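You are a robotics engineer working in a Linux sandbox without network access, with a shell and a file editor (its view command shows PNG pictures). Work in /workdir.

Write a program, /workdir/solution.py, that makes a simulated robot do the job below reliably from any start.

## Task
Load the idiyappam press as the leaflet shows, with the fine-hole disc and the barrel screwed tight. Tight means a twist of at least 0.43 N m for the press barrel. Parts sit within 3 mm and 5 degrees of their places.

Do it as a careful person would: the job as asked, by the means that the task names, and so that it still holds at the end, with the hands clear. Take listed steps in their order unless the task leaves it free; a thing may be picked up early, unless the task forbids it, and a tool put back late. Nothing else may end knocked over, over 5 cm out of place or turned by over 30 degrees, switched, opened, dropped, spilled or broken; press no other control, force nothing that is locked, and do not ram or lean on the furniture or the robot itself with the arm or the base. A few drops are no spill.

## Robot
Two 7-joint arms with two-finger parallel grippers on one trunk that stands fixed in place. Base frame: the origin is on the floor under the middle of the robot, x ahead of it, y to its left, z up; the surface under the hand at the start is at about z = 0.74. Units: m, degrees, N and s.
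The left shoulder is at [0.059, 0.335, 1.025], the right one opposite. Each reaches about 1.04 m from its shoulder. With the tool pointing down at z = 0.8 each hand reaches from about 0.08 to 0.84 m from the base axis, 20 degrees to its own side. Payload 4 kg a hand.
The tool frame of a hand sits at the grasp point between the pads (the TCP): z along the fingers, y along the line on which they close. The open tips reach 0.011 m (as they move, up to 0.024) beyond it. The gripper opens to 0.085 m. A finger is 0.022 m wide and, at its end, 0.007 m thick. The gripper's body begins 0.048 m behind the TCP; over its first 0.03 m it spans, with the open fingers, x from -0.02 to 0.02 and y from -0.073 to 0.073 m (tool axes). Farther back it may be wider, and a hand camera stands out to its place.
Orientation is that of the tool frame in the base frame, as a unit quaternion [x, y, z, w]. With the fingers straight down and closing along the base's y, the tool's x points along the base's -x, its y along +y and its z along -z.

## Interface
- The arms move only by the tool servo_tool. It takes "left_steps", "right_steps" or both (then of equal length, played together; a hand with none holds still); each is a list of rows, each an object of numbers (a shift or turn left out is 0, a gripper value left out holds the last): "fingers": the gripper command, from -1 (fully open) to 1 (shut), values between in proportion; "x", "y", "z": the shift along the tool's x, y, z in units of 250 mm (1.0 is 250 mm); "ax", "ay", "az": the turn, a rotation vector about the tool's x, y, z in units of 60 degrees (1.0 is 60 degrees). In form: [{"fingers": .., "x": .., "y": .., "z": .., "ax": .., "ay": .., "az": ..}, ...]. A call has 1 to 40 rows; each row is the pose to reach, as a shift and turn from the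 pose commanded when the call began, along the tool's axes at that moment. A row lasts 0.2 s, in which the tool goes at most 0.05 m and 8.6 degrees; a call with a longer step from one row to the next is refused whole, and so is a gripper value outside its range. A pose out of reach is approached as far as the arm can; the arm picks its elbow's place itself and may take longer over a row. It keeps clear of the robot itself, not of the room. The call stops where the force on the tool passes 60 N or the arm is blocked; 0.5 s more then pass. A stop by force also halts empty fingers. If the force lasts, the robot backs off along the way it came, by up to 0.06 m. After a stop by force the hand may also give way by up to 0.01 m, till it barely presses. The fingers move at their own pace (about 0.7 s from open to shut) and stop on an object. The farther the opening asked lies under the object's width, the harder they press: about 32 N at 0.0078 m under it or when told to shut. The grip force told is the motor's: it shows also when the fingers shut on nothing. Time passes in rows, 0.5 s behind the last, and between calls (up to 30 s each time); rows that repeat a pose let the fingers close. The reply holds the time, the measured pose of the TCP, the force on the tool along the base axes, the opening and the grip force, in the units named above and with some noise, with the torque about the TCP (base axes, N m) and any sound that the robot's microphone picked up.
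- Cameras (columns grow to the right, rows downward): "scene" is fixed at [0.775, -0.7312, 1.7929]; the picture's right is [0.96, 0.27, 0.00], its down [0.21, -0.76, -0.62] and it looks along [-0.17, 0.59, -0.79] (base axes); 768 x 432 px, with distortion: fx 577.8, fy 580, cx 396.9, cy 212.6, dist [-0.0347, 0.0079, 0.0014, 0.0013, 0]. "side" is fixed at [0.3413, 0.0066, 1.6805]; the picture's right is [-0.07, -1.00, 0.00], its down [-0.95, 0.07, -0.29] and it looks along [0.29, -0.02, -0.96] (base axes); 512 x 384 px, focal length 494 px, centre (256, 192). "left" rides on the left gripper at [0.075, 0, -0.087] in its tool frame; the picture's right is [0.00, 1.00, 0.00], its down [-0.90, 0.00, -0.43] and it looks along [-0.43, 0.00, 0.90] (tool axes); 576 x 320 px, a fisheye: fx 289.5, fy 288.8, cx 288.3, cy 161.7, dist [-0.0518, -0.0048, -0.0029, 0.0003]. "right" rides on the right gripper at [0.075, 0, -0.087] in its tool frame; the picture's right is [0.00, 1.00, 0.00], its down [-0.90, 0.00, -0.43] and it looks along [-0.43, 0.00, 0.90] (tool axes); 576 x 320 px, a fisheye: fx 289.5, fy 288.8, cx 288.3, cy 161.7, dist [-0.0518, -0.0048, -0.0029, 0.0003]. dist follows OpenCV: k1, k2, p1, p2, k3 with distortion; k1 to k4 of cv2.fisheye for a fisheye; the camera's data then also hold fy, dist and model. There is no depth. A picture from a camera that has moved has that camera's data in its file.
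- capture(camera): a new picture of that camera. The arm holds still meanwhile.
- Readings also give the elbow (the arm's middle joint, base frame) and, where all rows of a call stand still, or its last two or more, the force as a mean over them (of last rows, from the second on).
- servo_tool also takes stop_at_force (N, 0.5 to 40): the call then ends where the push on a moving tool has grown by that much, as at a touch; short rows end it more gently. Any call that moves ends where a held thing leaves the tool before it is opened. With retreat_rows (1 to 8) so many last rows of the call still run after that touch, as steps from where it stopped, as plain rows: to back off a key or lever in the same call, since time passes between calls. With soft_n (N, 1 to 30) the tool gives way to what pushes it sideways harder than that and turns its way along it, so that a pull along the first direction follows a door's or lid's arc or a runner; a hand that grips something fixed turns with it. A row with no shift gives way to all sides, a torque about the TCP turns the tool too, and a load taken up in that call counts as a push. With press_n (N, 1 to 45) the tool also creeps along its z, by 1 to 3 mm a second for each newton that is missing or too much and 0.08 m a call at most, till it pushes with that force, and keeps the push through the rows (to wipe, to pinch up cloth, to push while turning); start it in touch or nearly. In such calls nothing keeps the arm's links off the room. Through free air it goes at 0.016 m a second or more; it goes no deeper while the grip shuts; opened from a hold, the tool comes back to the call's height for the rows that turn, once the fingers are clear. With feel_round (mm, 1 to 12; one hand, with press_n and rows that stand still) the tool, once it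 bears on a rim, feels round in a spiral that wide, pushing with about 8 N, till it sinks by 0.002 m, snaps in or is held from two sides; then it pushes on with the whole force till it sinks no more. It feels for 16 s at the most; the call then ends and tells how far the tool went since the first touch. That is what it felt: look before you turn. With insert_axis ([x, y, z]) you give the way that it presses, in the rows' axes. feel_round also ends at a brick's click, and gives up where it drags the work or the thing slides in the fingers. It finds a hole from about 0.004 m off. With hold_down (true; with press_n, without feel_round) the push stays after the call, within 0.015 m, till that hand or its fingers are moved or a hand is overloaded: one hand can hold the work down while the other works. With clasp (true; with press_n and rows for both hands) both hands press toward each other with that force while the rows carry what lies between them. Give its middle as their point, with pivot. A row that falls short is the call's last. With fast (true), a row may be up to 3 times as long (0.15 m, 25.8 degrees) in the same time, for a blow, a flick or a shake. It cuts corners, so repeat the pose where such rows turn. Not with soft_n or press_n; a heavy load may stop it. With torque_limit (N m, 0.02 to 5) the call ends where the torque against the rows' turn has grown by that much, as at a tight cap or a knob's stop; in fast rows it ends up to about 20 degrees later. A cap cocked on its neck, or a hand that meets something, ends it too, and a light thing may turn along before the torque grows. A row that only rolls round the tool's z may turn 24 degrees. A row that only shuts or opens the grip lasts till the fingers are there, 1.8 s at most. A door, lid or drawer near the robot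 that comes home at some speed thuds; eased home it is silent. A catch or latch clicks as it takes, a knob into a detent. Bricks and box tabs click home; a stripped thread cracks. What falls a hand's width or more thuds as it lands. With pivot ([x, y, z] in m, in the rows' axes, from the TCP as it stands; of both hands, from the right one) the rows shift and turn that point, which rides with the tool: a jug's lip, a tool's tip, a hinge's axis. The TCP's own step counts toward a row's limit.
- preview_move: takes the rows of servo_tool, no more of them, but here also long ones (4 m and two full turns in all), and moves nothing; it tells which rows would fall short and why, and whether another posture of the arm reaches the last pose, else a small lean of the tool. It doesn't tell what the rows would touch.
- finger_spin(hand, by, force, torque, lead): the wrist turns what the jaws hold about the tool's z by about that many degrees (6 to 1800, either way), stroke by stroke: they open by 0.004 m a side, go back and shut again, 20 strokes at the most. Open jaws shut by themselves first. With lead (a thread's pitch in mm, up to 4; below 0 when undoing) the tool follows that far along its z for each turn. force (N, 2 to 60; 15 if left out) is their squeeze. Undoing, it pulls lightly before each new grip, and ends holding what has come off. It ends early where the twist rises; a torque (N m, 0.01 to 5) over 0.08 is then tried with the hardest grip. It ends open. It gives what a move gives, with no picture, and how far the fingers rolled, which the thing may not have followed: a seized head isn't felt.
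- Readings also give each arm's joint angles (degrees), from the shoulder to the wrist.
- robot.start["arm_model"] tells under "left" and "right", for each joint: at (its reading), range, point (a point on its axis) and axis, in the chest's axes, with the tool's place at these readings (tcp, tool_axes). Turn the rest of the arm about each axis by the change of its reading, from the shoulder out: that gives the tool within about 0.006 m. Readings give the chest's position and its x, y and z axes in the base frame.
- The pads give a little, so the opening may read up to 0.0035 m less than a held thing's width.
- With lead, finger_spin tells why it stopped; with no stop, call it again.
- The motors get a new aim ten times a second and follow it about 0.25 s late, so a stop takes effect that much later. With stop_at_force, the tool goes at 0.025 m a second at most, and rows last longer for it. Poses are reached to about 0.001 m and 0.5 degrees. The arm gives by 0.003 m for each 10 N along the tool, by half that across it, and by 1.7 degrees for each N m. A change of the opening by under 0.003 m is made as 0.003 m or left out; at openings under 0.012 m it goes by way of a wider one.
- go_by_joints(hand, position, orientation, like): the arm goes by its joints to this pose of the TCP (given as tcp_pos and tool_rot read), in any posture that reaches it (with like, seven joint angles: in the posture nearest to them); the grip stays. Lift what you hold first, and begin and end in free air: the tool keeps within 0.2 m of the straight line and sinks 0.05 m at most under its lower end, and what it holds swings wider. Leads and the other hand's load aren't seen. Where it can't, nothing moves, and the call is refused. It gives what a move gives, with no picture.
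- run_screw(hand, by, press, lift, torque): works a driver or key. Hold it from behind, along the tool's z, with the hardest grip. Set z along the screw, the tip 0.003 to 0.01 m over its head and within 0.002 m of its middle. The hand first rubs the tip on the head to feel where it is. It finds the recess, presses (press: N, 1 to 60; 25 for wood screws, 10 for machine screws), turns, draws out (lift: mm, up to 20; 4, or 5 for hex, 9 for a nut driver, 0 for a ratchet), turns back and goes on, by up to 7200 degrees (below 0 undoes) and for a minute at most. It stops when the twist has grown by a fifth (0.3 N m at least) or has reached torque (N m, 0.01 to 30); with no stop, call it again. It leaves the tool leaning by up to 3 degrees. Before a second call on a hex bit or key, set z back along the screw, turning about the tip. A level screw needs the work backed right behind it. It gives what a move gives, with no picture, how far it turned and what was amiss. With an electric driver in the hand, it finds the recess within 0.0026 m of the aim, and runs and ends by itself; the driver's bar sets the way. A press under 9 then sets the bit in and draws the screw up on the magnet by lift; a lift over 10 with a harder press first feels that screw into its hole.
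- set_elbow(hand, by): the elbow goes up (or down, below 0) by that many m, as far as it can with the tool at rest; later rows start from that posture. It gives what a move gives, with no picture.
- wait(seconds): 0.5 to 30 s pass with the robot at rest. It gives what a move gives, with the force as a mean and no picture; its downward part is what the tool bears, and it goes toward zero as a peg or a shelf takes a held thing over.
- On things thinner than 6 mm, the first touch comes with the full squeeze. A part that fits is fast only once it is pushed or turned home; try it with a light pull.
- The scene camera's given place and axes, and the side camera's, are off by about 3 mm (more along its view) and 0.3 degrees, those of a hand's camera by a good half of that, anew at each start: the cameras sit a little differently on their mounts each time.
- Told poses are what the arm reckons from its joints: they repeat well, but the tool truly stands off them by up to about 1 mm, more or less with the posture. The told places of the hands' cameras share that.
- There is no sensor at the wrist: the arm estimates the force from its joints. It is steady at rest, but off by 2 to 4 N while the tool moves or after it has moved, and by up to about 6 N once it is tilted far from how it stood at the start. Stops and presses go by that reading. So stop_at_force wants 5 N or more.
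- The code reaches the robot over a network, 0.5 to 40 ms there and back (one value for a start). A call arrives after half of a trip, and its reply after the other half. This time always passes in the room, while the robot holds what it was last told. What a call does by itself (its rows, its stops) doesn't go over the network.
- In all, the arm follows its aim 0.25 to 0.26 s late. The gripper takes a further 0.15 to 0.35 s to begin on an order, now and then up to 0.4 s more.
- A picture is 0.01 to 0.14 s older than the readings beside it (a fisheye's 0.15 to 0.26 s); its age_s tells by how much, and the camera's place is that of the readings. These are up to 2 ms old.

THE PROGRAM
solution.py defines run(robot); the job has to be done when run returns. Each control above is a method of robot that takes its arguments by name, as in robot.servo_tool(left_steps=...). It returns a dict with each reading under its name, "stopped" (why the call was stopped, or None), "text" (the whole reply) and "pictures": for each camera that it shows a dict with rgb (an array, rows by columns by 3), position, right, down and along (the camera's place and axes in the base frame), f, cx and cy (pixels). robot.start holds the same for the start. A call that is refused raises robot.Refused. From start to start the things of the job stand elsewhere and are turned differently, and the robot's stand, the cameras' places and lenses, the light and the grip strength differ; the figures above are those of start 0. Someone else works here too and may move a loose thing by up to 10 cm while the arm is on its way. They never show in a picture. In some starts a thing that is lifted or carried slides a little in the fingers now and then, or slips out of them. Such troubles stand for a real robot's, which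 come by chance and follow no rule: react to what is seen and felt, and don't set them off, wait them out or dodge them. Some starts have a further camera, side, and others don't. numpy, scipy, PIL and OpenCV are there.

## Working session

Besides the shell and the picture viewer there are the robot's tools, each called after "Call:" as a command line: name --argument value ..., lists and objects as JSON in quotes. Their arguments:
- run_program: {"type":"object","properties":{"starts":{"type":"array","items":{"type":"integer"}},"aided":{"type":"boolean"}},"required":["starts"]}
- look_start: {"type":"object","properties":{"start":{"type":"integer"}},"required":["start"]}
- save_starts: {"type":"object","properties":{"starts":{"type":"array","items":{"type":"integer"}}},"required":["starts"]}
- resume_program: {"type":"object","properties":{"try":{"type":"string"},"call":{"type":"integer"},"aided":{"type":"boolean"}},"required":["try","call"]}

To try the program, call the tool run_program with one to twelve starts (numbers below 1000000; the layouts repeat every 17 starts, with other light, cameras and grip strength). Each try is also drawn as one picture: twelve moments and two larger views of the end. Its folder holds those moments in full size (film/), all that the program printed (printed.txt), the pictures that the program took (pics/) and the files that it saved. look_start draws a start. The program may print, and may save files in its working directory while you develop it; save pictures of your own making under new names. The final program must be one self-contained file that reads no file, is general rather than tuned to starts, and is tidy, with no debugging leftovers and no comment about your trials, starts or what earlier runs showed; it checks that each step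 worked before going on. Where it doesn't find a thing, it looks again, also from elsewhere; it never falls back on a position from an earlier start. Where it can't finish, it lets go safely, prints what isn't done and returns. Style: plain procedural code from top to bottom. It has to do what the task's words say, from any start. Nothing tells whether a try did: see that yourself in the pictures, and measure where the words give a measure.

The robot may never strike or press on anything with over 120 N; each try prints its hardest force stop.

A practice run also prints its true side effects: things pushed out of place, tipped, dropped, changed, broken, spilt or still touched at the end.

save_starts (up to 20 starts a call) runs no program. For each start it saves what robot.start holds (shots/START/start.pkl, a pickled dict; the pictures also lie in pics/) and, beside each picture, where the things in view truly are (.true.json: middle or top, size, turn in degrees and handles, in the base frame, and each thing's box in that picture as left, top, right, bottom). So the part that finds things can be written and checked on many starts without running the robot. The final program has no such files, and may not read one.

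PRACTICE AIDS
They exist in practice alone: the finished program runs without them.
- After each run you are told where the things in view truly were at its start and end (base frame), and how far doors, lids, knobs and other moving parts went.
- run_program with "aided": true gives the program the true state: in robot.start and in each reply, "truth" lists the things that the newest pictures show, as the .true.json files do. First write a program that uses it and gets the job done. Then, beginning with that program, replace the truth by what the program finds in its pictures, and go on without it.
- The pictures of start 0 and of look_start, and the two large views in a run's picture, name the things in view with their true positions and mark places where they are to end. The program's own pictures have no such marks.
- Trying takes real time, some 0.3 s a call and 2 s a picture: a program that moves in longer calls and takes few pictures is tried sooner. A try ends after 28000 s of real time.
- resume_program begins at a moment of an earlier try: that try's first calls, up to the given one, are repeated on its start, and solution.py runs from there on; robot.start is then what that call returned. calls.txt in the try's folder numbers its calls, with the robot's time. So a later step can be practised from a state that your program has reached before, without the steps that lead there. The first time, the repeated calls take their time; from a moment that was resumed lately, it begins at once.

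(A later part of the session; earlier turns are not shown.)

Call:
run_program --starts '[13,21]'

```text
start 13: the program ran to its end; ended at 347 s after 320 calls; force stops 0; side effects: none; picture: runs/020_start13/film.png
truly, at the start (base frame, m): press ring middle [0.633, -0.03, 0.751], turned -75.0 degrees; fine-hole disc middle [0.604, 0.21, 0.757], turned -94.0 degrees; dough roll middle [0.607, -0.187, 0.77], turned -99.0 degrees; press plunger middle [0.699, -0.242, 0.795], turned -99.0 degrees; press barrel middle [0.709, 0.202, 0.791], turned -94.0 degrees; green tray middle [0.655, -0.235, 0.745], turned -99.0 degrees; star disc middle [0.61, 0.28, 0.757], turned -94.0 degrees; slot disc middle [0.599, 0.14, 0.757], turned -94.0 degrees; blue tray middle [0.659, 0.206, 0.748], turned -94.0 degrees
truly, at the end (base frame, m): press ring middle [0.633, -0.03, 0.751], turned -75.0 degrees; fine-hole disc middle [0.604, 0.21, 0.757], turned -94.0 degrees; dough roll middle [0.607, -0.187, 0.77], turned -99.0 degrees; press plunger middle [0.699, -0.242, 0.795], turned -99.0 degrees; press barrel middle [0.709, 0.202, 0.791], turned -94.0 degrees; green tray middle [0.655, -0.235, 0.745], turned -99.0 degrees; star disc middle [0.61, 0.28, 0.757], turned -94.0 degrees; slot disc middle [0.599, 0.14, 0.757], turned -94.0 degrees; blue tray middle [0.659, 0.206, 0.748], turned -94.0 degrees
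one 1.4/+0.5 1.2/+0.1 1.2/+0.1 1.3/-0.4 | 1.1/+0.1 1.2/-0.3 1.3/+0.1 1.2/-0.4 | 1.1/+0.1 1.2/-0.3 1.3/+0.1 1.2/-0.4 | 1.1/+0.1 1.3/-0.3 1.2/+0.1 1.2/+0.4 | 1.1/+0.1 1.3/+0.8>+0.8>>+0.8 1.2/+0.1 1.2/+0.4 | 1.2/+0.1 1.2/+0.5 1.2/-0.3 1.3/+0.4 | 0.9/+0.1 1.2/+0.5 1.2/-0.3 1.2/+0.4 | 0.9/+0.1 1.2/+0.5 1.3/-0.3 1.2/+0.4 |
quick 1.1/+0.1 1.3/+0.5 1.2/-0.3 1.2/+0.0 | 0.9/+0.1 1.2/+0.5 1.2/-0.3 1.3/+0.0 | 1.1/-0.3 1.2/+0.5 1.2/-0.3 1.3/+0.0 | 1.1/-0.3 1.2/+0.5 1.2/-0.3 1.2/+0.0 | 1.2/+0.9 0.9/+0.5 1.2/-0.3 1.2/+0.0 | 1.1/+0.9 0.9/+0.5 1.3/-0.7 1.2/+0.0 | 1.1/+0.5 1.1/+0.1 1.3/+0.4 1.2/+0.0 | 1.1/+0.5 1.2/+0.1 1.2/+0.4 1.3/+0.0 |
moving 1.2/+0.5 1.2/+0.1 1.2/+0.4 1.2/+0.0 | 1.2/+0.5 1.2/+0.1 1.2/+0.4 1.2/-0.4 | 1.2/+0.5 1.3/+0.1 1.2/+0.1 1.2/-0.4 | 1.2/+0.5 1.2/+0.1 1.2/+0.1 1.3/-0.4 | 1.2/+0.5 1.2/+0.1 1.3/+0.1 1.2/-0.4 | 1.2/+0.5 1.2/+0.1 1.2/+0.1 1.2/-0.4 | 1.3/+0.5 1.2/+0.1 1.2/+0.1 1.3/-0.4 | 1.2/+0.5 1.2/+0.1 1.3/+0.1 1.2/-0.4 |
three 1.9/+0.1 1.1/-0.3 1.2/+0.1 1.1/-0.4 | 1.5/+0.1 1.1/-0.3 1.2/+0.1 1.1/-0.4 | 1.5/+0.1 1.1/-0.3 1.1/+0.1 1.1/+0.4 | 1.5/+0.1 1.1/+0.8>+0.8>>+0.8 1.1/+0.1 1.2/+0.4 | 1.5/+0.1 1.1/+0.5 1.1/-0.3 1.1/+0.4 | 1.5/+0.1 1.1/+0.5 1.1/-0.3 1.1/+0.4 | 1.5/+0.1 1.1/+0.5 1.1/-0.3 1.1/+0.4 | 1.5/+0.1 1.1/+0.5 1.1/-0.3 1.1/+0.4 |

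start 21: the program ran to its end; ended at 349 s after 320 calls; force stops 0; side effects: none; picture: runs/020_start21/film.png
truly, at the start (base frame, m): press ring middle [0.645, 0.004, 0.751], turned -89.0 degrees; fine-hole disc middle [0.602, 0.178, 0.757], turned -80.0 degrees; dough roll middle [0.603, -0.19, 0.77], turned -88.0 degrees; press plunger middle [0.704, -0.226, 0.795], turned -88.0 degrees; press barrel middle [0.705, 0.195, 0.791], turned -80.0 degrees; slot disc middle [0.614, 0.109, 0.757], turned -80.0 degrees; star disc middle [0.59, 0.247, 0.757], turned -80.0 degrees; blue tray middle [0.656, 0.187, 0.748], turned -80.0 degrees; green tray middle [0.659, -0.228, 0.745], turned -88.0 degrees
truly, at the end (base frame, m): press ring middle [0.645, 0.004, 0.751], turned -89.0 degrees; fine-hole disc middle [0.602, 0.178, 0.757], turned -80.0 degrees; dough roll middle [0.603, -0.19, 0.77], turned -88.0 degrees; press plunger middle [0.704, -0.226, 0.795], turned -88.0 degrees; press barrel middle [0.705, 0.195, 0.791], turned -80.0 degrees; slot disc middle [0.614, 0.109, 0.757], turned -80.0 degrees; star disc middle [0.59, 0.247, 0.757], turned -80.0 degrees; blue tray middle [0.656, 0.187, 0.748], turned -80.0 degrees; green tray middle [0.659, -0.228, 0.745], turned -88.0 degrees
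one 1.4/+0.4 1.2/+0.0 1.2/+0.6 1.2/+0.2 | 1.1/+0.4 1.3/+0.0 1.2/+0.6 1.3/+0.2 | 0.9/+0.4 1.2/+0.0 1.3/+0.6 1.2/+0.2 | 1.1/+0.4 1.2/+0.0 1.2/+0.6 1.3/+0.2 | 1.1/+0.4 1.2/+0.0 1.2/+0.6 1.2/+0.2 | 1.2/+0.4 1.2/+0.0 1.2/+0.6 1.2/-0.3 | 1.1/+0.4 1.3/+0.0 1.2/+0.2 1.2/-0.3 | 1.1/+0.4 1.2/+0.0 1.3/+0.2 1.2/-0.3 |
quick 1.1/+0.4 1.2/+0.0 1.3/+0.2 1.2/-0.3 | 0.9/+0.4 1.2/+0.0 1.2/+0.2 1.2/-0.3 | 1.1/+0.4 1.3/+0.0 1.2/+0.2 1.2/-0.3 | 1.1/+0.4 1.2/+0.0 1.2/+0.2 1.2/-0.3 | 1.2/+0.4 1.2/+0.0 1.2/+0.2 1.2/-0.3 | 1.1/+0.4 1.2/+0.0 1.2/+0.2 1.2/-0.3 | 1.2/+0.0 1.2/-0.6 1.2/+0.2 1.2/-0.3 | 1.1/+0.0 1.2/-0.6 1.3/+0.2 1.2/-0.3 |
moving 1.2/+0.0 1.2/-0.6 1.3/+0.2 1.2/-0.3 | 1.2/+0.0 1.2/-0.6 1.2/+0.2 1.2/-0.3 | 1.2/+0.0 1.2/-0.6 1.2/+0.2 1.2/-0.3 | 1.2/+0.0 1.2/-0.6 1.2/+0.2 1.2/-0.3 | 1.2/+0.0 1.3/-0.6 1.2/+0.2 1.2/-0.3 | 1.2/+0.0 1.2/-0.6 1.2/+0.2 1.2/-0.3 | 1.2/+0.0 1.2/-0.6 1.2/+0.2 1.3/+0.5 | 1.2/+0.0 1.2/+0.6 1.2/+0.2 1.2/+0.5 |
three 1.6/+0.0 1.1/+0.6 1.1/-0.3 1.1/+0.5 | 1.5/+0.0 1.1/+0.3 1.1/-0.3 1.1/+0.5 | 1.5/+0.0 1.1/+0.3 1.1/-0.3 1.6/+0.5 | 1.5/+0.0 1.1/+0.3 1.1/-0.3 1.2/+0.5 | 1.5/+0.0 1.1/+0.3 1.1/-0.3 1.1/+0.5 | 1.5/+0.0 1.1/+0.3 1.1/-0.3 1.2/+0.5 | 1.3/+0.0 1.1/+0.3 1.1/-0.3 1.1/+0.5 | 1.6/+0.0 1.1/+0.3 1.1/-0.3 1.1/+0.5 |
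```

```bash
cd /workdir; ls; ls dev dev/src runs; cat dev/src/motion.py
```

```text
dev
pics
runs
shots
solution.py
start0
v
dev:
base.py
cam.py
g1.py
g2.py
last.sh
lay.py
mont.py
src

dev/src:
aided1.py
aided2.py
exp.py
hooks.py
motion.py

runs:
002_start0
003_start0
004_start0
005_start0
006_start0
007_start0
008_start0
009_start0
010_start1
011_start0
012_start0
013_start0
014_start0
015_start0
016_start0
017_start1
017_start10
017_start14
017_start2
017_start3
017_start4
018_start10
018_start11
018_start12
018_start13
018_start15
018_start16
018_start21
018_start5
018_start6
018_start7
018_start8
018_start9
019_start0
019_start10
019_start13
019_start21
019_start4
019_start6
020_start13
020_start21
import numpy as np
import cv2
from scipy.spatial.transform import Rotation

DOWN = np.diag([-1.0, 1.0, -1.0])
SHOULDER = {'left': np.array([0.059, 0.335, 1.025]), 'right': np.array([0.059, -0.335, 1.025])}
SIDE = {'left': 1, 'right': -1}
WRIST_TO_TCP = 0.3095
REACH = 0.722
OPEN = 0.085
now = {'aim': {}}


def heading(degrees):
    return np.array([np.cos(np.radians(degrees)), np.sin(np.radians(degrees))])


def bearing(v):
    return np.degrees(np.arctan2(v[1], v[0]))


def nearest(angle, wanted, period=360.0):
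    return wanted + (angle - wanted + period / 2) % period - period / 2


def pose_of(xy, z, yaw, lean=(0.0, 0.0)):
    return np.array([xy[0], xy[1], z, yaw, lean[0], lean[1]], float)


def axes_of(pose):
    lean = Rotation.from_rotvec([pose[5], -pose[4], 0.0], degrees=True)
    return (lean * Rotation.from_euler('z', pose[3], degrees=True)).as_matrix() @ DOWN


def reading(hand, name):
    return np.array(now['reply'][hand + '_' + name], float)


def measured(hand):
    axes = Rotation.from_quat(reading(hand, 'tool_rot')).as_matrix()
    out = axes[:2, 2]
    lean = np.degrees(np.arctan2(np.linalg.norm(out), -axes[2, 2])) * out / (np.linalg.norm(out) + 1e-12)
    flat = axes_of(pose_of((0, 0), 0, 0, lean)) @ DOWN
    yaw = bearing((flat.T @ axes @ DOWN)[:2, 0])
    place = reading(hand, 'tcp_pos')
    return pose_of(place, place[2], nearest(yaw, now['aim'][hand][3]), lean)


def tip_length(gap):
    return np.sqrt(0.057 ** 2 - (gap / 2 - 0.0055) ** 2) - 0.0324


def in_reach(hand, pose, way=None):
    pose = pose.copy()
    out = pose[:2] - SHOULDER[hand][:2]
    way = out / np.linalg.norm(out) if way is None else way * np.sign(way @ out)
    for _ in range(70):
        if np.linalg.norm(pose[:3] - WRIST_TO_TCP * axes_of(pose)[:, 2] - SHOULDER[hand]) < REACH:
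            break
        pose[4:] += 0.5 * way
    return pose


def play(hand, poses, gap=None, **options):
    start = now['aim'][hand]
    back = axes_of(start).T
    rows = []
    for pose in poses:
        if np.allclose(pose[4:], start[4:]):
            turn = np.array([0.0, 0.0, start[3] - pose[3]])
        else:
            turn = Rotation.from_matrix(back @ axes_of(pose)).as_rotvec(degrees=True)
        values = np.r_[back @ (pose[:3] - start[:3]) / 0.25, turn / 60]
        rows.append(dict(zip(('x', 'y', 'z', 'ax', 'ay', 'az'), values.tolist())))
        if gap is not None:
            rows[-1]['fingers'] = float(np.clip(1 - 2 * gap / OPEN, -1, 1))
    now['reply'] = now['robot'].servo_tool(**{hand + '_steps': rows}, **options)
    now['aim'][hand] = poses[-1].copy()
    if now['reply']['stopped']:
        now['aim'][hand] = measured(hand)
    return not now['reply']['stopped']


def glide(hand, goal, speed=0.2, gap=None, spin=40.0, **options):
    start = now['aim'][hand].copy()
    change = goal - start
    if not np.allclose(change[[0, 1, 2, 4, 5]], 0):
        spin = min(spin, 40.0)
    seconds = max(np.linalg.norm(change[:3]) / speed, (abs(change[3]) + np.linalg.norm(change[4:])) / spin)
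    count = max(1, int(np.ceil(seconds / 0.2)))
    poses = [start + change * (i + 1) / count for i in range(count)] + [goal]
    most = 40 if np.allclose(change[4:], 0) else 20
    for first in range(0, len(poses), most):
        if not play(hand, poses[first:first + most], gap, **options):
            return False
    return True


def move(hand, goal, speed=0.2, gap=None, **options):
    for _ in range(3):
        if not glide(hand, goal, speed, gap, **options):
            return False
        actual = measured(hand)
        if np.linalg.norm((actual - goal)[:3]) < 0.0016 and np.abs(actual - goal)[3:].max() < 1.2:
            return True
        now['aim'][hand] = actual
    return np.linalg.norm((actual - goal)[:3]) < 0.004


def shifted(hand, dz=0.0, dyaw=0.0):
    return now['aim'][hand] + [0, 0, dz, dyaw, 0, 0]


def fingers(hand, gap):
    play(hand, [now['aim'][hand]] * 3, gap)
    return float(reading(hand, 'finger_gap'))


def rest(seconds=0.5):
    now['reply'] = now['robot'].wait(seconds=seconds)


def snap(hand):
    return now['robot'].capture(camera=hand)['pictures'][hand]


def take_posture(hand, pose):
    like = [-13.0, 31.0, -49.0, 82.0, 23.0, 79.0, 143.0]
    now['reply'] = now['robot'].go_by_joints(
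        hand=hand, position=pose[:3].tolist(), like=like,
        orientation=Rotation.from_matrix(axes_of(pose)).as_quat().tolist())
    now['aim'][hand] = pose.copy()
    now['aim'][hand] = measured(hand)
```

```bash
cd /workdir; cat dev/src/hooks.py; cat dev/src/aided1.py
```

```text
# ---------------------------------------------------------------- development hooks
import pickle
np.set_printoptions(suppress=True, linewidth=250, precision=4)
DATA = []
TRUTH = {}
NAMES = {'press ring': 'ring', 'fine-hole disc': 'disc', 'press barrel': 'barrel', 'dough roll': 'dough', 'press plunger': 'plunger'}
_play, _snap = play, snap

FULL = []
_print = print
def _log(loud, *a):
    FULL.append(' '.join(map(str, a)))
    if loud: _print(*a)
def print(*a): _log(True, *a)

def _truth(r):
    out = {}
    for t in r.get('truth') or []:
        out[NAMES.get(t['name'], t['name'])] = t
    TRUTH.update(out)
    return out

def play(hand, poses, gap=None, **options):
    ok = _play(hand, poses, gap, **options)
    r = now['reply']
    _truth(r)
    snd = [l for l in r['text'].split('\n') if not l.startswith(('clock', 'left_', 'right_', 'chest', 'left joints', 'right joints', 'stopped'))]
    m = measured(hand)
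    _log(bool(snd) or bool(r['stopped'] and 'as was asked' not in r['stopped']), '  %6.1f' % r['clock'], hand[0].upper(), 'aim', poses[-1][:3], np.round(poses[-1][3:], 1), 'err', np.round((m - poses[-1])[:3] * 1000, 1), np.round((m - poses[-1])[3:], 1),
          'gap', r[hand + '_finger_gap'], r[hand + '_grip_force'], 'F', r[hand + '_contact_force'], 'Mz', r[hand + '_moment'][2], 'j7', r[hand + '_joint angles'][6], options or '', ('STOP ' + r['stopped'][:110]) if r['stopped'] else '', snd or '')
    return ok

def snap(hand, tag=''):
    import sys
    r = now['robot'].capture(camera=hand)
    pic = r['pictures'][hand]
    tr = _truth(r)
    d = {k: v for k, v in pic.items() if k != 'rgb'}
    d['png'] = cv2.imencode('.png', np.ascontiguousarray(pic['rgb'][:, :, ::-1]))[1]
    f = sys._getframe(1)
    d.update(truth=tr, all_truth=dict(TRUTH), hand=hand, tag=tag or now.get('tag', ''), where=f.f_code.co_name + '/' + f.f_back.f_code.co_name, pose=measured(hand), gap=float(reading(hand, 'finger_gap')), clock=now['reply']['clock'])
    DATA.append(d)
    pic['index'] = len(DATA) - 1
    return pic

def _dump():
    open('full.txt', 'w').write('\n'.join(FULL) + '\n')
    pickle.dump(DATA, open('data.pkl', 'wb'))

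SPOT = np.array([0.45, 0.0])
PART = {'ring': dict(top=0.762, grasp=0.7635, open=0.085, shut=0.0, width=0.0576),
        'disc': dict(top=0.758, grasp=0.7745, open=0.070, shut=0.044, width=0.049),
        'barrel': dict(top=0.839, grasp=0.822, open=0.080, shut=0.0, width=0.050),
        'dough': dict(top=0.796, grasp=0.801, open=0.070, shut=0.031, width=0.028),
        'plunger': dict(top=0.846, grasp=0.829, open=0.075, shut=0.0, width=0.042)}

def T(part): return np.array(TRUTH[part]['centre'])

def look(hand, tag, *parts):
    pic = snap(hand, tag)
    m = measured(hand)
    print('LOOK', len(DATA) - 1, tag, ' | '.join('%s %s yaw %s tilt %s tool %s' % (p, T(p), TRUTH[p]['yaw'], TRUTH[p]['tilt'], np.round(axes_of(m).T @ (T(p) - m[:3]) * 1000, 1)) for p in parts if p in TRUTH))

def grasp_yaw(hand, part):
    if part == 'barrel': return nearest(TRUTH[part]['yaw'], 90, 180) - 30
    if part == 'plunger': return nearest(TRUTH[part]['yaw'], -90, 180)
    if part == 'disc': return nearest(TRUTH[part]['yaw'], 90, 180)
    return 30 * SIDE[hand]

def pick(hand, part):
    P = PART[part]
    for attempt in range(4):
        xy = T(part)[:2]; yaw = grasp_yaw(hand, part)
        way = heading(yaw + 90) if part in ('barrel', 'plunger') else None
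        a = now['aim'][hand]
        high = max(0.89, P['top'] + 0.06)
        if a[2] < 0.88 and np.linalg.norm(a[:2] - xy) > 0.01: move(hand, in_reach(hand, pose_of(a, 0.89, a[3])))
        if attempt == 0:
            move(hand, in_reach(hand, pose_of(xy, high, yaw), way), gap=P['open'])
            look(hand, 'high ' + part, part)
        for k in range(4):
            xy = T(part)[:2]; yaw = grasp_yaw(hand, part)
            move(hand, in_reach(hand, pose_of(xy, P['top'] + 0.035, yaw), way), gap=P['open'])
            look(hand, 'hover ' + part, part)
            if np.linalg.norm(T(part)[:2] - xy) < 0.003: break
            print('!!! MOVED', part)
        ok = move(hand, in_reach(hand, pose_of(xy, P['grasp'], yaw), way), stop_at_force=10)
        look(hand, 'grasp ' + part, part)
        if not ok or np.linalg.norm(T(part)[:2] - xy) > 0.003:
            print('!!! MOVED LATE', part)
            move(hand, in_reach(hand, pose_of(xy, P['top'] + 0.035, yaw), way))
            continue
        gap = fingers(hand, P['shut'])
        look(hand, 'shut ' + part, part)
        return True
    raise RuntimeError('pick')

def carry(hand, part, xy, z, yaw=None, speed=0.1):
    a = now['aim'][hand]
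    ok = move(hand, in_reach(hand, pose_of(xy, z, a[3] if yaw is None else yaw)), speed)
    look(hand, 'held ' + part, part)
    if not ok or reading(hand, 'finger_gap') < PART[part]['width'] - 0.004:
        rest(2); look(hand, 'lost ' + part, part)
        raise RuntimeError('!!! LOST ' + part)

def over(hand, part, target, z, yaw=None):
    for k in range(3):
        d = T(target)[:2] - T(part)[:2]
        if k and np.linalg.norm(d) < 0.0011: break
        if np.linalg.norm(d) > 0.13: raise RuntimeError('!!! far')
        carry(hand, part, measured(hand)[:2] + d, z, yaw)

def job():
    take_posture('left', pose_of((0.55, 0.17), 1.0, 0))
    take_posture('right', pose_of((0.55, -0.17), 1.0, 0))
    rest()
    look('left', 'survey', *PART); look('right', 'survey', *PART)
    hand = 'left' if T('ring')[1] > 0 else 'right'
    other = 'right' if hand == 'left' else 'left'
    move(other, pose_of((0.42, 0.3 * SIDE[other]), 0.98, 0))
    pick(hand, 'ring')
    carry(hand, 'ring', now['aim'][hand], 0.785)
    carry(hand, 'ring', SPOT, 0.785)
    carry(hand, 'ring', SPOT, 0.772)
    glide(hand, shifted(hand, -0.015), 0.01, stop_at_force=5)
    fingers(hand, OPEN)
    move(hand, shifted(hand, 0.04)); look(hand, 'placed ring', 'ring')
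    move(hand, pose_of(SPOT, 0.9, now['aim'][hand][3]))
    if hand == 'right': move('right', pose_of((0.42, -0.3), 0.98, 0))
    hand = 'left'
    pick(hand, 'disc')
    carry(hand, 'disc', now['aim'][hand], 0.797)
    carry(hand, 'disc', SPOT + [0.0, 0.03], 0.797)
    over(hand, 'disc', 'ring', 0.792)
    glide(hand, shifted(hand, -0.015), 0.005, stop_at_force=5)
    look(hand, 'down disc', 'disc', 'ring')
    fingers(hand, 0.056)
    move(hand, shifted(hand, 0.02)); look(hand, 'placed disc', 'disc', 'ring')
    pick(hand, 'barrel')
    carry(hand, 'barrel', now['aim'][hand], 0.852)
    carry(hand, 'barrel', SPOT + [0.03, 0.06], 0.852)
    carry(hand, 'barrel', SPOT + [0.0, 0.0], 0.852, now['aim'][hand][3] + 180)
    over(hand, 'barrel', 'ring', 0.847)
    glide(hand, shifted(hand, -0.025), 0.01, stop_at_force=6)
    look(hand, 'down barrel', 'barrel', 'ring')
    for stroke in range(7):
        if stroke:
            fingers(hand, 0.07)
            m = measured(hand); now['aim'][hand] = m
            move(hand, pose_of(m, 0.875, m[3]))
            yaw = nearest(TRUTH['barrel']['yaw'] - 30, 240, 180)
            move(hand, pose_of(m, 0.875, yaw), spin=110)
            look(hand, 'stroke', 'barrel', 'ring')
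            yaw = nearest(TRUTH['barrel']['yaw'] - 30, yaw, 180)
            move(hand, pose_of(T('barrel'), 0.875, yaw))
            move(hand, pose_of(T('barrel'), 0.818, yaw), 0.05, stop_at_force=10)
            fingers(hand, 0)
        goal = now['aim'][hand].copy(); goal[3] = 60
        glide(hand, goal, spin=60, press_n=20)
        look(hand, 'turned', 'barrel', 'ring')
    fingers(hand, 0.07)
    m = measured(hand); now['aim'][hand] = m
    move(hand, pose_of(m, 0.875, m[3]))
    yaw = nearest(TRUTH['barrel']['yaw'] - 35, 265, 180)
    move(hand, pose_of(T('barrel'), 0.875, yaw), spin=110)
    move(hand, pose_of(T('barrel'), 0.822, yaw), 0.05, stop_at_force=10)
    fingers(hand, 0)
    goal = now['aim'][hand].copy(); goal[3] = 265
    glide(hand, goal)
    look(hand, 'ready', 'barrel', 'ring')
    ring = T('ring')[:2]; way = heading(80)
    move('right', pose_of((0.44, -0.2), 0.93, -100), gap=OPEN)
    move('right', pose_of(ring - 0.09 * way, 0.80, -100, 65 * way))
    look('right', 'holder far', 'ring')
    move('right', pose_of(ring - 0.05 * way, 0.762, -100, 65 * way), 0.05)
    look('right', 'holder near', 'ring')
    move('right', pose_of(ring - 0.005 * way, 0.762, -100, 65 * way), stop_at_force=10)
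    print(reading('right', 'joint angles'), reading('right', 'elbow'))
    fingers('right', 0)
    rest(1)
    base = reading('left', 'moment')[2], reading('right', 'moment')[2]
    for k in range(20):
        play(hand, [shifted(hand, 0, -2.5)] * 3)
        tw = reading('left', 'moment')[2] - base[0], base[1] - reading('right', 'moment')[2]
        print('twist', np.round(tw, 2), reading('right', 'finger_gap'), TRUTH['barrel']['yaw'], TRUTH['ring']['yaw'])
        if min(tw) > 0.85: break
    look(hand, 'tight', 'barrel', 'ring')
    glide(hand, shifted(hand, 0, 5))
    fingers(hand, 0.062)
    move(hand, shifted(hand, 0.09), 0.1)
    fingers('right', OPEN)
    move('right', pose_of(ring - 0.05 * way, 0.765, -100, 65 * way), 0.05)
    move('right', pose_of(ring - 0.09 * way, 0.80, -100, 65 * way))
    look(hand, 'after tight', 'barrel', 'ring')
    move('left', shifted('left', 0.03)); move('left', shifted('left', 0, -170), spin=110)
    move('left', pose_of((0.42, 0.3), 0.98, 90))
    move('right', pose_of((0.44, -0.2), 0.93, -100))
    hand = 'right'
    pick(hand, 'dough')
    carry(hand, 'dough', now['aim'][hand], 0.82)
    carry(hand, 'dough', SPOT + [0.09, -0.09], 0.82)
    carry(hand, 'dough', SPOT + [0.09, -0.09], 0.915)
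    carry(hand, 'dough', SPOT, 0.915)
    over(hand, 'dough', 'barrel', 0.906)
    glide(hand, pose_of(now['aim'][hand], 0.866, now['aim'][hand][3]), 0.02, stop_at_force=5)
    look(hand, 'down dough', 'barrel', 'dough')
    fingers(hand, 0.05)
    rest(1)
    move(hand, shifted(hand, 0.04)); look(hand, 'placed dough', 'barrel', 'dough')
    move(hand, shifted(hand, 0.06)); look(hand, 'placed dough', 'barrel', 'dough')
    pick(hand, 'plunger')
    carry(hand, 'plunger', now['aim'][hand], 0.848)
    yaw = nearest(TRUTH['barrel']['yaw'], -90, 180)
    carry(hand, 'plunger', SPOT + [0.11, -0.07], 0.848)
    carry(hand, 'plunger', SPOT + [0.11, -0.07], 0.945, yaw)
    carry(hand, 'plunger', SPOT, 0.945)
    over(hand, 'plunger', 'barrel', 0.935)
    glide(hand, pose_of(now['aim'][hand], 0.880, now['aim'][hand][3]), 0.015, stop_at_force=5)
    look(hand, 'down plunger', 'barrel', 'plunger', 'dough')
    fingers(hand, 0.06)
    move(hand, shifted(hand, 0.06)); look(hand, 'placed plunger', *PART)
    move(hand, pose_of((0.42, -0.25), 1.0, 0))

def run(robot):
    now['robot'] = robot; now['reply'] = robot.start
    _truth(robot.start)
    try:
        job()
    except Exception as e:
        import traceback; traceback.print_exc(); print('FAILED', e)
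    _dump()
```

```bash
cd /workdir; cat dev/cam.py; cat dev/mont.py; cat dev/src/aided2.py | head -150
```

```text
import json, cv2, numpy as np
def load(path):
    d=json.load(open(path[:-4]+'.json'))
    for k in ('position','right','down','along'): d[k]=np.array(d[k])
    d['rgb']=cv2.imread(path)[:,:,::-1].copy()
    return d
def project(c,P):
    P=np.asarray(P,float)-c['position']
    x,y,z=P@c['right'],P@c['down'],P@c['along']
    m=c.get('model')
    if m=='fisheye':
        r=np.hypot(x,y)+1e-12; th=np.arctan2(r,z); k=c['dist']; t2=th*th
        s=th*(1+t2*(k[0]+t2*(k[1]+t2*(k[2]+t2*k[3]))))/r
        u,v=x*s,y*s
    else:
        u,v=x/z,y/z
        if m:
            k1,k2,p1,p2,k3=c['dist']; r2=u*u+v*v; g=1+r2*(k1+r2*(k2+r2*k3))
            u,v=u*g+2*p1*u*v+p2*(r2+2*u*u), v*g+p1*(r2+2*v*v)+2*p2*u*v
    return np.stack([c['f']*u+c['cx'],c.get('fy',c['f'])*v+c['cy']],-1)
def circ(c,r,z,n=120):
    a=np.linspace(0,2*np.pi,n,endpoint=False)
    return np.stack([c[0]+r*np.cos(a),c[1]+r*np.sin(a),np.full(n,z)],-1)
def zoom(c,centre,half,curves,sc=6,rot=True):
    u=project(c,centre); x0,y0=int(u[0]-half),int(u[1]-half)
    M=np.array([[sc,0,-x0*sc+sc/2-.5],[0,sc,-y0*sc+sc/2-.5]],float)
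    im=cv2.warpAffine(c['rgb'][:,:,::-1].copy(),M,(2*half*sc,2*half*sc),flags=cv2.INTER_CUBIC)
    for i,P in enumerate(curves):
        q=project(c,P)*sc+M[:,2]
        col=[(0,0,255),(255,0,255),(255,255,0),(0,255,0),(255,255,255),(0,255,255)][i%6]
        for p in q: cv2.circle(im,(int(round(p[0])),int(round(p[1]))),1,col,-1)
    return im[::-1,::-1].copy() if rot else im
def rays(c,uv):
    uv=np.asarray(uv,float)
    u=(uv[...,0]-c['cx'])/c['f']; v=(uv[...,1]-c['cy'])/c.get('fy',c['f'])
    m=c.get('model')
    if m=='fisheye':
        rd=np.hypot(u,v)+1e-12; th=rd.copy(); k=c['dist']
        for _ in range(12):
            t2=th*th; th=rd/(1+t2*(k[0]+t2*(k[1]+t2*(k[2]+t2*k[3]))))
        x,y,z=u/rd*np.sin(th),v/rd*np.sin(th),np.cos(th)
    else:
        x,y=u.copy(),v.copy()
        if m:
            k1,k2,p1,p2,k3=c['dist']
            for _ in range(8):
                r2=x*x+y*y; g=1+r2*(k1+r2*(k2+r2*k3))
                x,y=(u-2*p1*x*y-p2*(r2+2*x*x))/g,(v-p1*(r2+2*y*y)-2*p2*x*y)/g
        z=np.ones_like(x)
    return x[...,None]*c['right']+y[...,None]*c['down']+z[...,None]*c['along']
def onplane(c,uv,z):
    d=rays(c,uv); return c['position']+d*((z-c['position'][2])/d[...,2])[...,None]
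def ortho(c,z,x0=0.1,x1=1.0,y0=-0.6,y1=0.6,res=0.003):
    X,Y=np.meshgrid(np.arange(x1,x0,-res),np.arange(y1,y0,-res),indexing='ij')
    uv=project(c,np.stack([X,Y,np.full_like(X,z)],-1)).astype(np.float32)
    return cv2.remap(c['rgb'],uv[...,0],uv[...,1],cv2.INTER_LINEAR)
import sys, cv2, numpy as np, os
def mont(files, out, cols=2, scale=1.5, rot=True, crop=None):
    ims=[]
    for f in files:
        im=cv2.imread(f) if isinstance(f,str) else f
        if crop: im=im[crop[1]:crop[3],crop[0]:crop[2]]
        if rot: im=im[::-1,::-1]
        im=cv2.resize(im,None,fx=scale,fy=scale,interpolation=cv2.INTER_CUBIC)
        if isinstance(f,str): cv2.putText(im,os.path.basename(f),(5,18),0,0.6,(0,0,255),2)
        ims.append(im)
    h=max(i.shape[0] for i in ims); w=max(i.shape[1] for i in ims)
    ims=[cv2.copyMakeBorder(i,0,h-i.shape[0],0,w-i.shape[1],0) for i in ims]
    while len(ims)%cols: ims.append(np.zeros_like(ims[0]))
    cv2.imwrite(out,np.vstack([np.hstack(ims[i:i+cols]) for i in range(0,len(ims),cols)]))
if __name__=='__main__':
    mont(sys.argv[4:],sys.argv[1],int(sys.argv[2]),float(sys.argv[3]))

SPOT = np.array([0.45, 0.0])
PART = {'ring': dict(top=0.762, grasp=0.7635, open=0.085, shut=0.0, width=0.0576),
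        'disc': dict(top=0.758, grasp=0.7745, open=0.070, shut=0.044, width=0.049),
        'barrel': dict(top=0.839, grasp=0.822, open=0.080, shut=0.0, width=0.050),
        'dough': dict(top=0.796, grasp=0.801, open=0.070, shut=0.030, width=0.032),
        'plunger': dict(top=0.846, grasp=0.829, open=0.075, shut=0.0, width=0.042)}

class Lost(Exception): pass

def T(part): return np.array(TRUTH[part]['centre'])

def look(hand, tag, *parts):
    pic = snap(hand, tag)
    m = measured(hand)
    _log(False, 'LOOK', len(DATA) - 1, tag, ' | '.join('%s %s yaw %s tilt %s tool %s' % (p, T(p), TRUTH[p]['yaw'], TRUTH[p]['tilt'], np.round(axes_of(m).T @ (T(p) - m[:3]) * 1000, 1)) for p in parts if p in TRUTH))

def grasp_yaw(hand, part):
    if part == 'barrel': return nearest(TRUTH[part]['yaw'], 90, 180) - 30
    if part == 'plunger': return nearest(TRUTH[part]['yaw'], -90, 180)
    if part == 'disc': return nearest(TRUTH[part]['yaw'], 90, 180)
    return 30 * SIDE[hand]

def pick(hand, part):
    P = PART[part]
    for attempt in range(4):
        xy = T(part)[:2]; yaw = grasp_yaw(hand, part)
        way = heading(yaw + 90) if part in ('barrel', 'plunger') else None
        a = now['aim'][hand]
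        high = max(0.89, P['top'] + 0.06)
        if a[2] < 0.88 and np.linalg.norm(a[:2] - xy) > 0.01: move(hand, in_reach(hand, pose_of(a, 0.89, a[3])))
        if attempt == 0:
            move(hand, in_reach(hand, pose_of(xy, high, yaw), way), gap=P['open'])
            look(hand, 'high ' + part, part)
            if np.linalg.norm(T(part)[:2] - xy) > 0.003: print('!!! MOVED EARLY', part, xy, T(part), now['reply']['clock'])
        for k in range(4):
            xy = T(part)[:2]; yaw = grasp_yaw(hand, part)
            move(hand, in_reach(hand, pose_of(xy, P['top'] + 0.035, yaw), way), gap=P['open'])
            look(hand, 'hover ' + part, part)
            if np.linalg.norm(T(part)[:2] - xy) < 0.003: break
            print('!!! MOVED', part, xy, T(part), now['reply']['clock'])
        ok = move(hand, in_reach(hand, pose_of(xy, P['grasp'] + TRUTH[part]['foot_top_z'][1] - P['top'], yaw), way), stop_at_force=10)
        look(hand, 'grasp ' + part, part)
        if not ok or np.linalg.norm(T(part)[:2] - xy) > 0.003:
            print('!!! MOVED LATE', part, xy, T(part), ok, now['reply']['clock'])
            move(hand, in_reach(hand, pose_of(xy, P['top'] + 0.035, yaw), way))
            continue
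        if part == 'dough':
            out = []
            for g in (0.0415, 0.0384, 0.0353, 0.0322):
                gap = fingers(hand, g); out.append((gap, float(reading(hand, 'grip_force'))))
            print('DOUGH', out)
        else:
            gap = fingers(hand, P['shut'])
        look(hand, 'shut ' + part, part)
        m = measured(hand); now['off0'] = now['off'] = axes_of(m).T @ (T(part) - m[:3]); now['tilt'] = TRUTH[part]['tilt']
        _log(False, 'GRIP', part, gap, reading(hand, 'grip_force'), 'lean', m[4:])
        return True
    raise RuntimeError('pick')

def carry(hand, part, xy, z, yaw=None, speed=0.1):
    a = now['aim'][hand]
    ok = move(hand, in_reach(hand, pose_of(xy, z, a[3] if yaw is None else yaw)), speed)
    look(hand, 'held ' + part, part)
    m = measured(hand); off = axes_of(m).T @ (T(part) - m[:3])
    if np.linalg.norm(off - now['off']) > 0.0016 or abs(TRUTH[part]['tilt'] - now['tilt']) > 1.5: print('!!! SLID', part, np.round((off - now['off']) * 1000, 1), 'tilt', TRUTH[part]['tilt'], 'gap', reading(hand, 'finger_gap'), reading(hand, 'grip_force'), 't', now['reply']['clock'])
    now['off'] = off; now['tilt'] = TRUTH[part]['tilt']
    if not ok or np.linalg.norm(off - now['off0']) > 0.03 or reading(hand, 'finger_gap') < PART[part]['width'] - 0.004:
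        rest(2); look(hand, 'lost ' + part, part)
        raise Lost('!!! LOST %s %s at hand %s' % (part, TRUTH[part], measured(hand)))

def over(hand, part, target, z, yaw=None):
    for k in range(3):
        d = T(target)[:2] - T(part)[:2]
        if k and np.linalg.norm(d) < 0.0011: break
        if np.linalg.norm(d) > 0.13: raise RuntimeError('!!! far')
        carry(hand, part, measured(hand)[:2] + d, z, yaw)


def do_ring(hand):
    pick(hand, 'ring')
    carry(hand, 'ring', now['aim'][hand], 0.785)
    carry(hand, 'ring', SPOT, 0.785)
    glide(hand, shifted(hand, -0.025), 0.025, stop_at_force=5)
    fingers(hand, OPEN)
    move(hand, shifted(hand, 0.04)); look(hand, 'placed ring', 'ring')
    move(hand, pose_of(SPOT, 0.9, now['aim'][hand][3]))
    if hand == 'right': move('right', pose_of((0.42, -0.3), 0.98, 0))

def do_disc(hand):
    pick(hand, 'disc')
    carry(hand, 'disc', now['aim'][hand], 0.797)
    carry(hand, 'disc', SPOT + [0.0, 0.03], 0.797)
    over(hand, 'disc', 'ring', 0.792)
    glide(hand, shifted(hand, -0.015), 0.008, stop_at_force=5)
    look(hand, 'down disc', 'disc', 'ring')
    fingers(hand, 0.056)
    move(hand, shifted(hand, 0.02)); look(hand, 'placed disc', 'disc', 'ring')
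    _log(False, 'RESULT disc', T('disc') - T('ring'), TRUTH['disc']['tilt'])

def do_barrel(hand):
    pick(hand, 'barrel')
    carry(hand, 'barrel', now['aim'][hand], 0.852)
    carry(hand, 'barrel', SPOT + [0.04, 0.05], 0.852)
    over(hand, 'barrel', 'ring', 0.849)
    glide(hand, shifted(hand, -0.025), 0.012, stop_at_force=6)
    look(hand, 'down barrel', 'barrel', 'ring')
    _log(False, 'RESULT barrel', T('barrel') - T('ring'), TRUTH['barrel']['tilt'])
    fingers(hand, 0.07)
    m = measured(hand); now['aim'][hand] = m
    move(hand, pose_of(m, 0.875, m[3]))
    look(hand, 'stroke', 'barrel', 'ring')
    move(hand, shifted(hand, 0, 180), spin=110)
    look(hand, 'stroke', 'barrel', 'ring')
    move(hand, pose_of(T('barrel'), 0.818, now['aim'][hand][3]), 0.05)
    fingers(hand, 0)
    goal = now['aim'][hand].copy(); goal[3] = 85
    glide(hand, goal, spin=60, press_n=20)
    fingers(hand, 0.07)
    m = measured(hand); now['aim'][hand] = m
    move(hand, pose_of(m, 0.9, m[3]))
    look(hand, 'stroke', 'barrel', 'ring')

def do_dough(hand):
    pick(hand, 'dough')
    carry(hand, 'dough', now['aim'][hand], 0.82)
    carry(hand, 'dough', SPOT + [0.09, -0.09], 0.82)
    carry(hand, 'dough', SPOT + [0.09, -0.09], 0.917)
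    carry(hand, 'dough', SPOT + [0.0, 0.0], 0.917)
    over(hand, 'dough', 'barrel', 0.912)
    glide(hand, pose_of(now['aim'][hand], 0.873, now['aim'][hand][3]), 0.025, stop_at_force=5)
    look(hand, 'down dough', 'barrel', 'dough')
    fingers(hand, 0.05)
    move(hand, shifted(hand, 0.04)); look(hand, 'placed dough', 'barrel', 'dough')
    move(hand, pose_of(T('barrel')[:2] + 0.075 * heading(-30), 0.90, -30)); look(hand, 'inside', 'barrel', 'dough')
    _log(False, 'RESULT dough', T('dough') - T('barrel'), TRUTH['dough']['tilt'])

def do_plunger(hand):
    pick(hand, 'plunger')
    carry(hand, 'plunger', now['aim'][hand], 0.848)
    yaw = nearest(TRUTH['barrel']['yaw'], -90, 180)
    carry(hand, 'plunger', SPOT + [0.11, -0.07], 0.848)
    carry(hand, 'plunger', SPOT + [0.11, -0.07], 0.95, yaw)
    carry(hand, 'plunger', SPOT, 0.95)
    over(hand, 'plunger', 'barrel', 0.942)
    glide(hand, pose_of(now['aim'][hand], 0.880, now['aim'][hand][3]), 0.025, stop_at_force=5)
    look(hand, 'down plunger', 'barrel', 'plunger', 'dough')
    fingers(hand, 0.06)
    move(hand, shifted(hand, 0.06)); look(hand, 'placed plunger', 'plunger')
    _log(False, 'RESULT plunger', T('plunger') - T('barrel'), TRUTH['plunger']['tilt'], TRUTH['plunger']['yaw'], TRUTH['barrel']['yaw'])
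```

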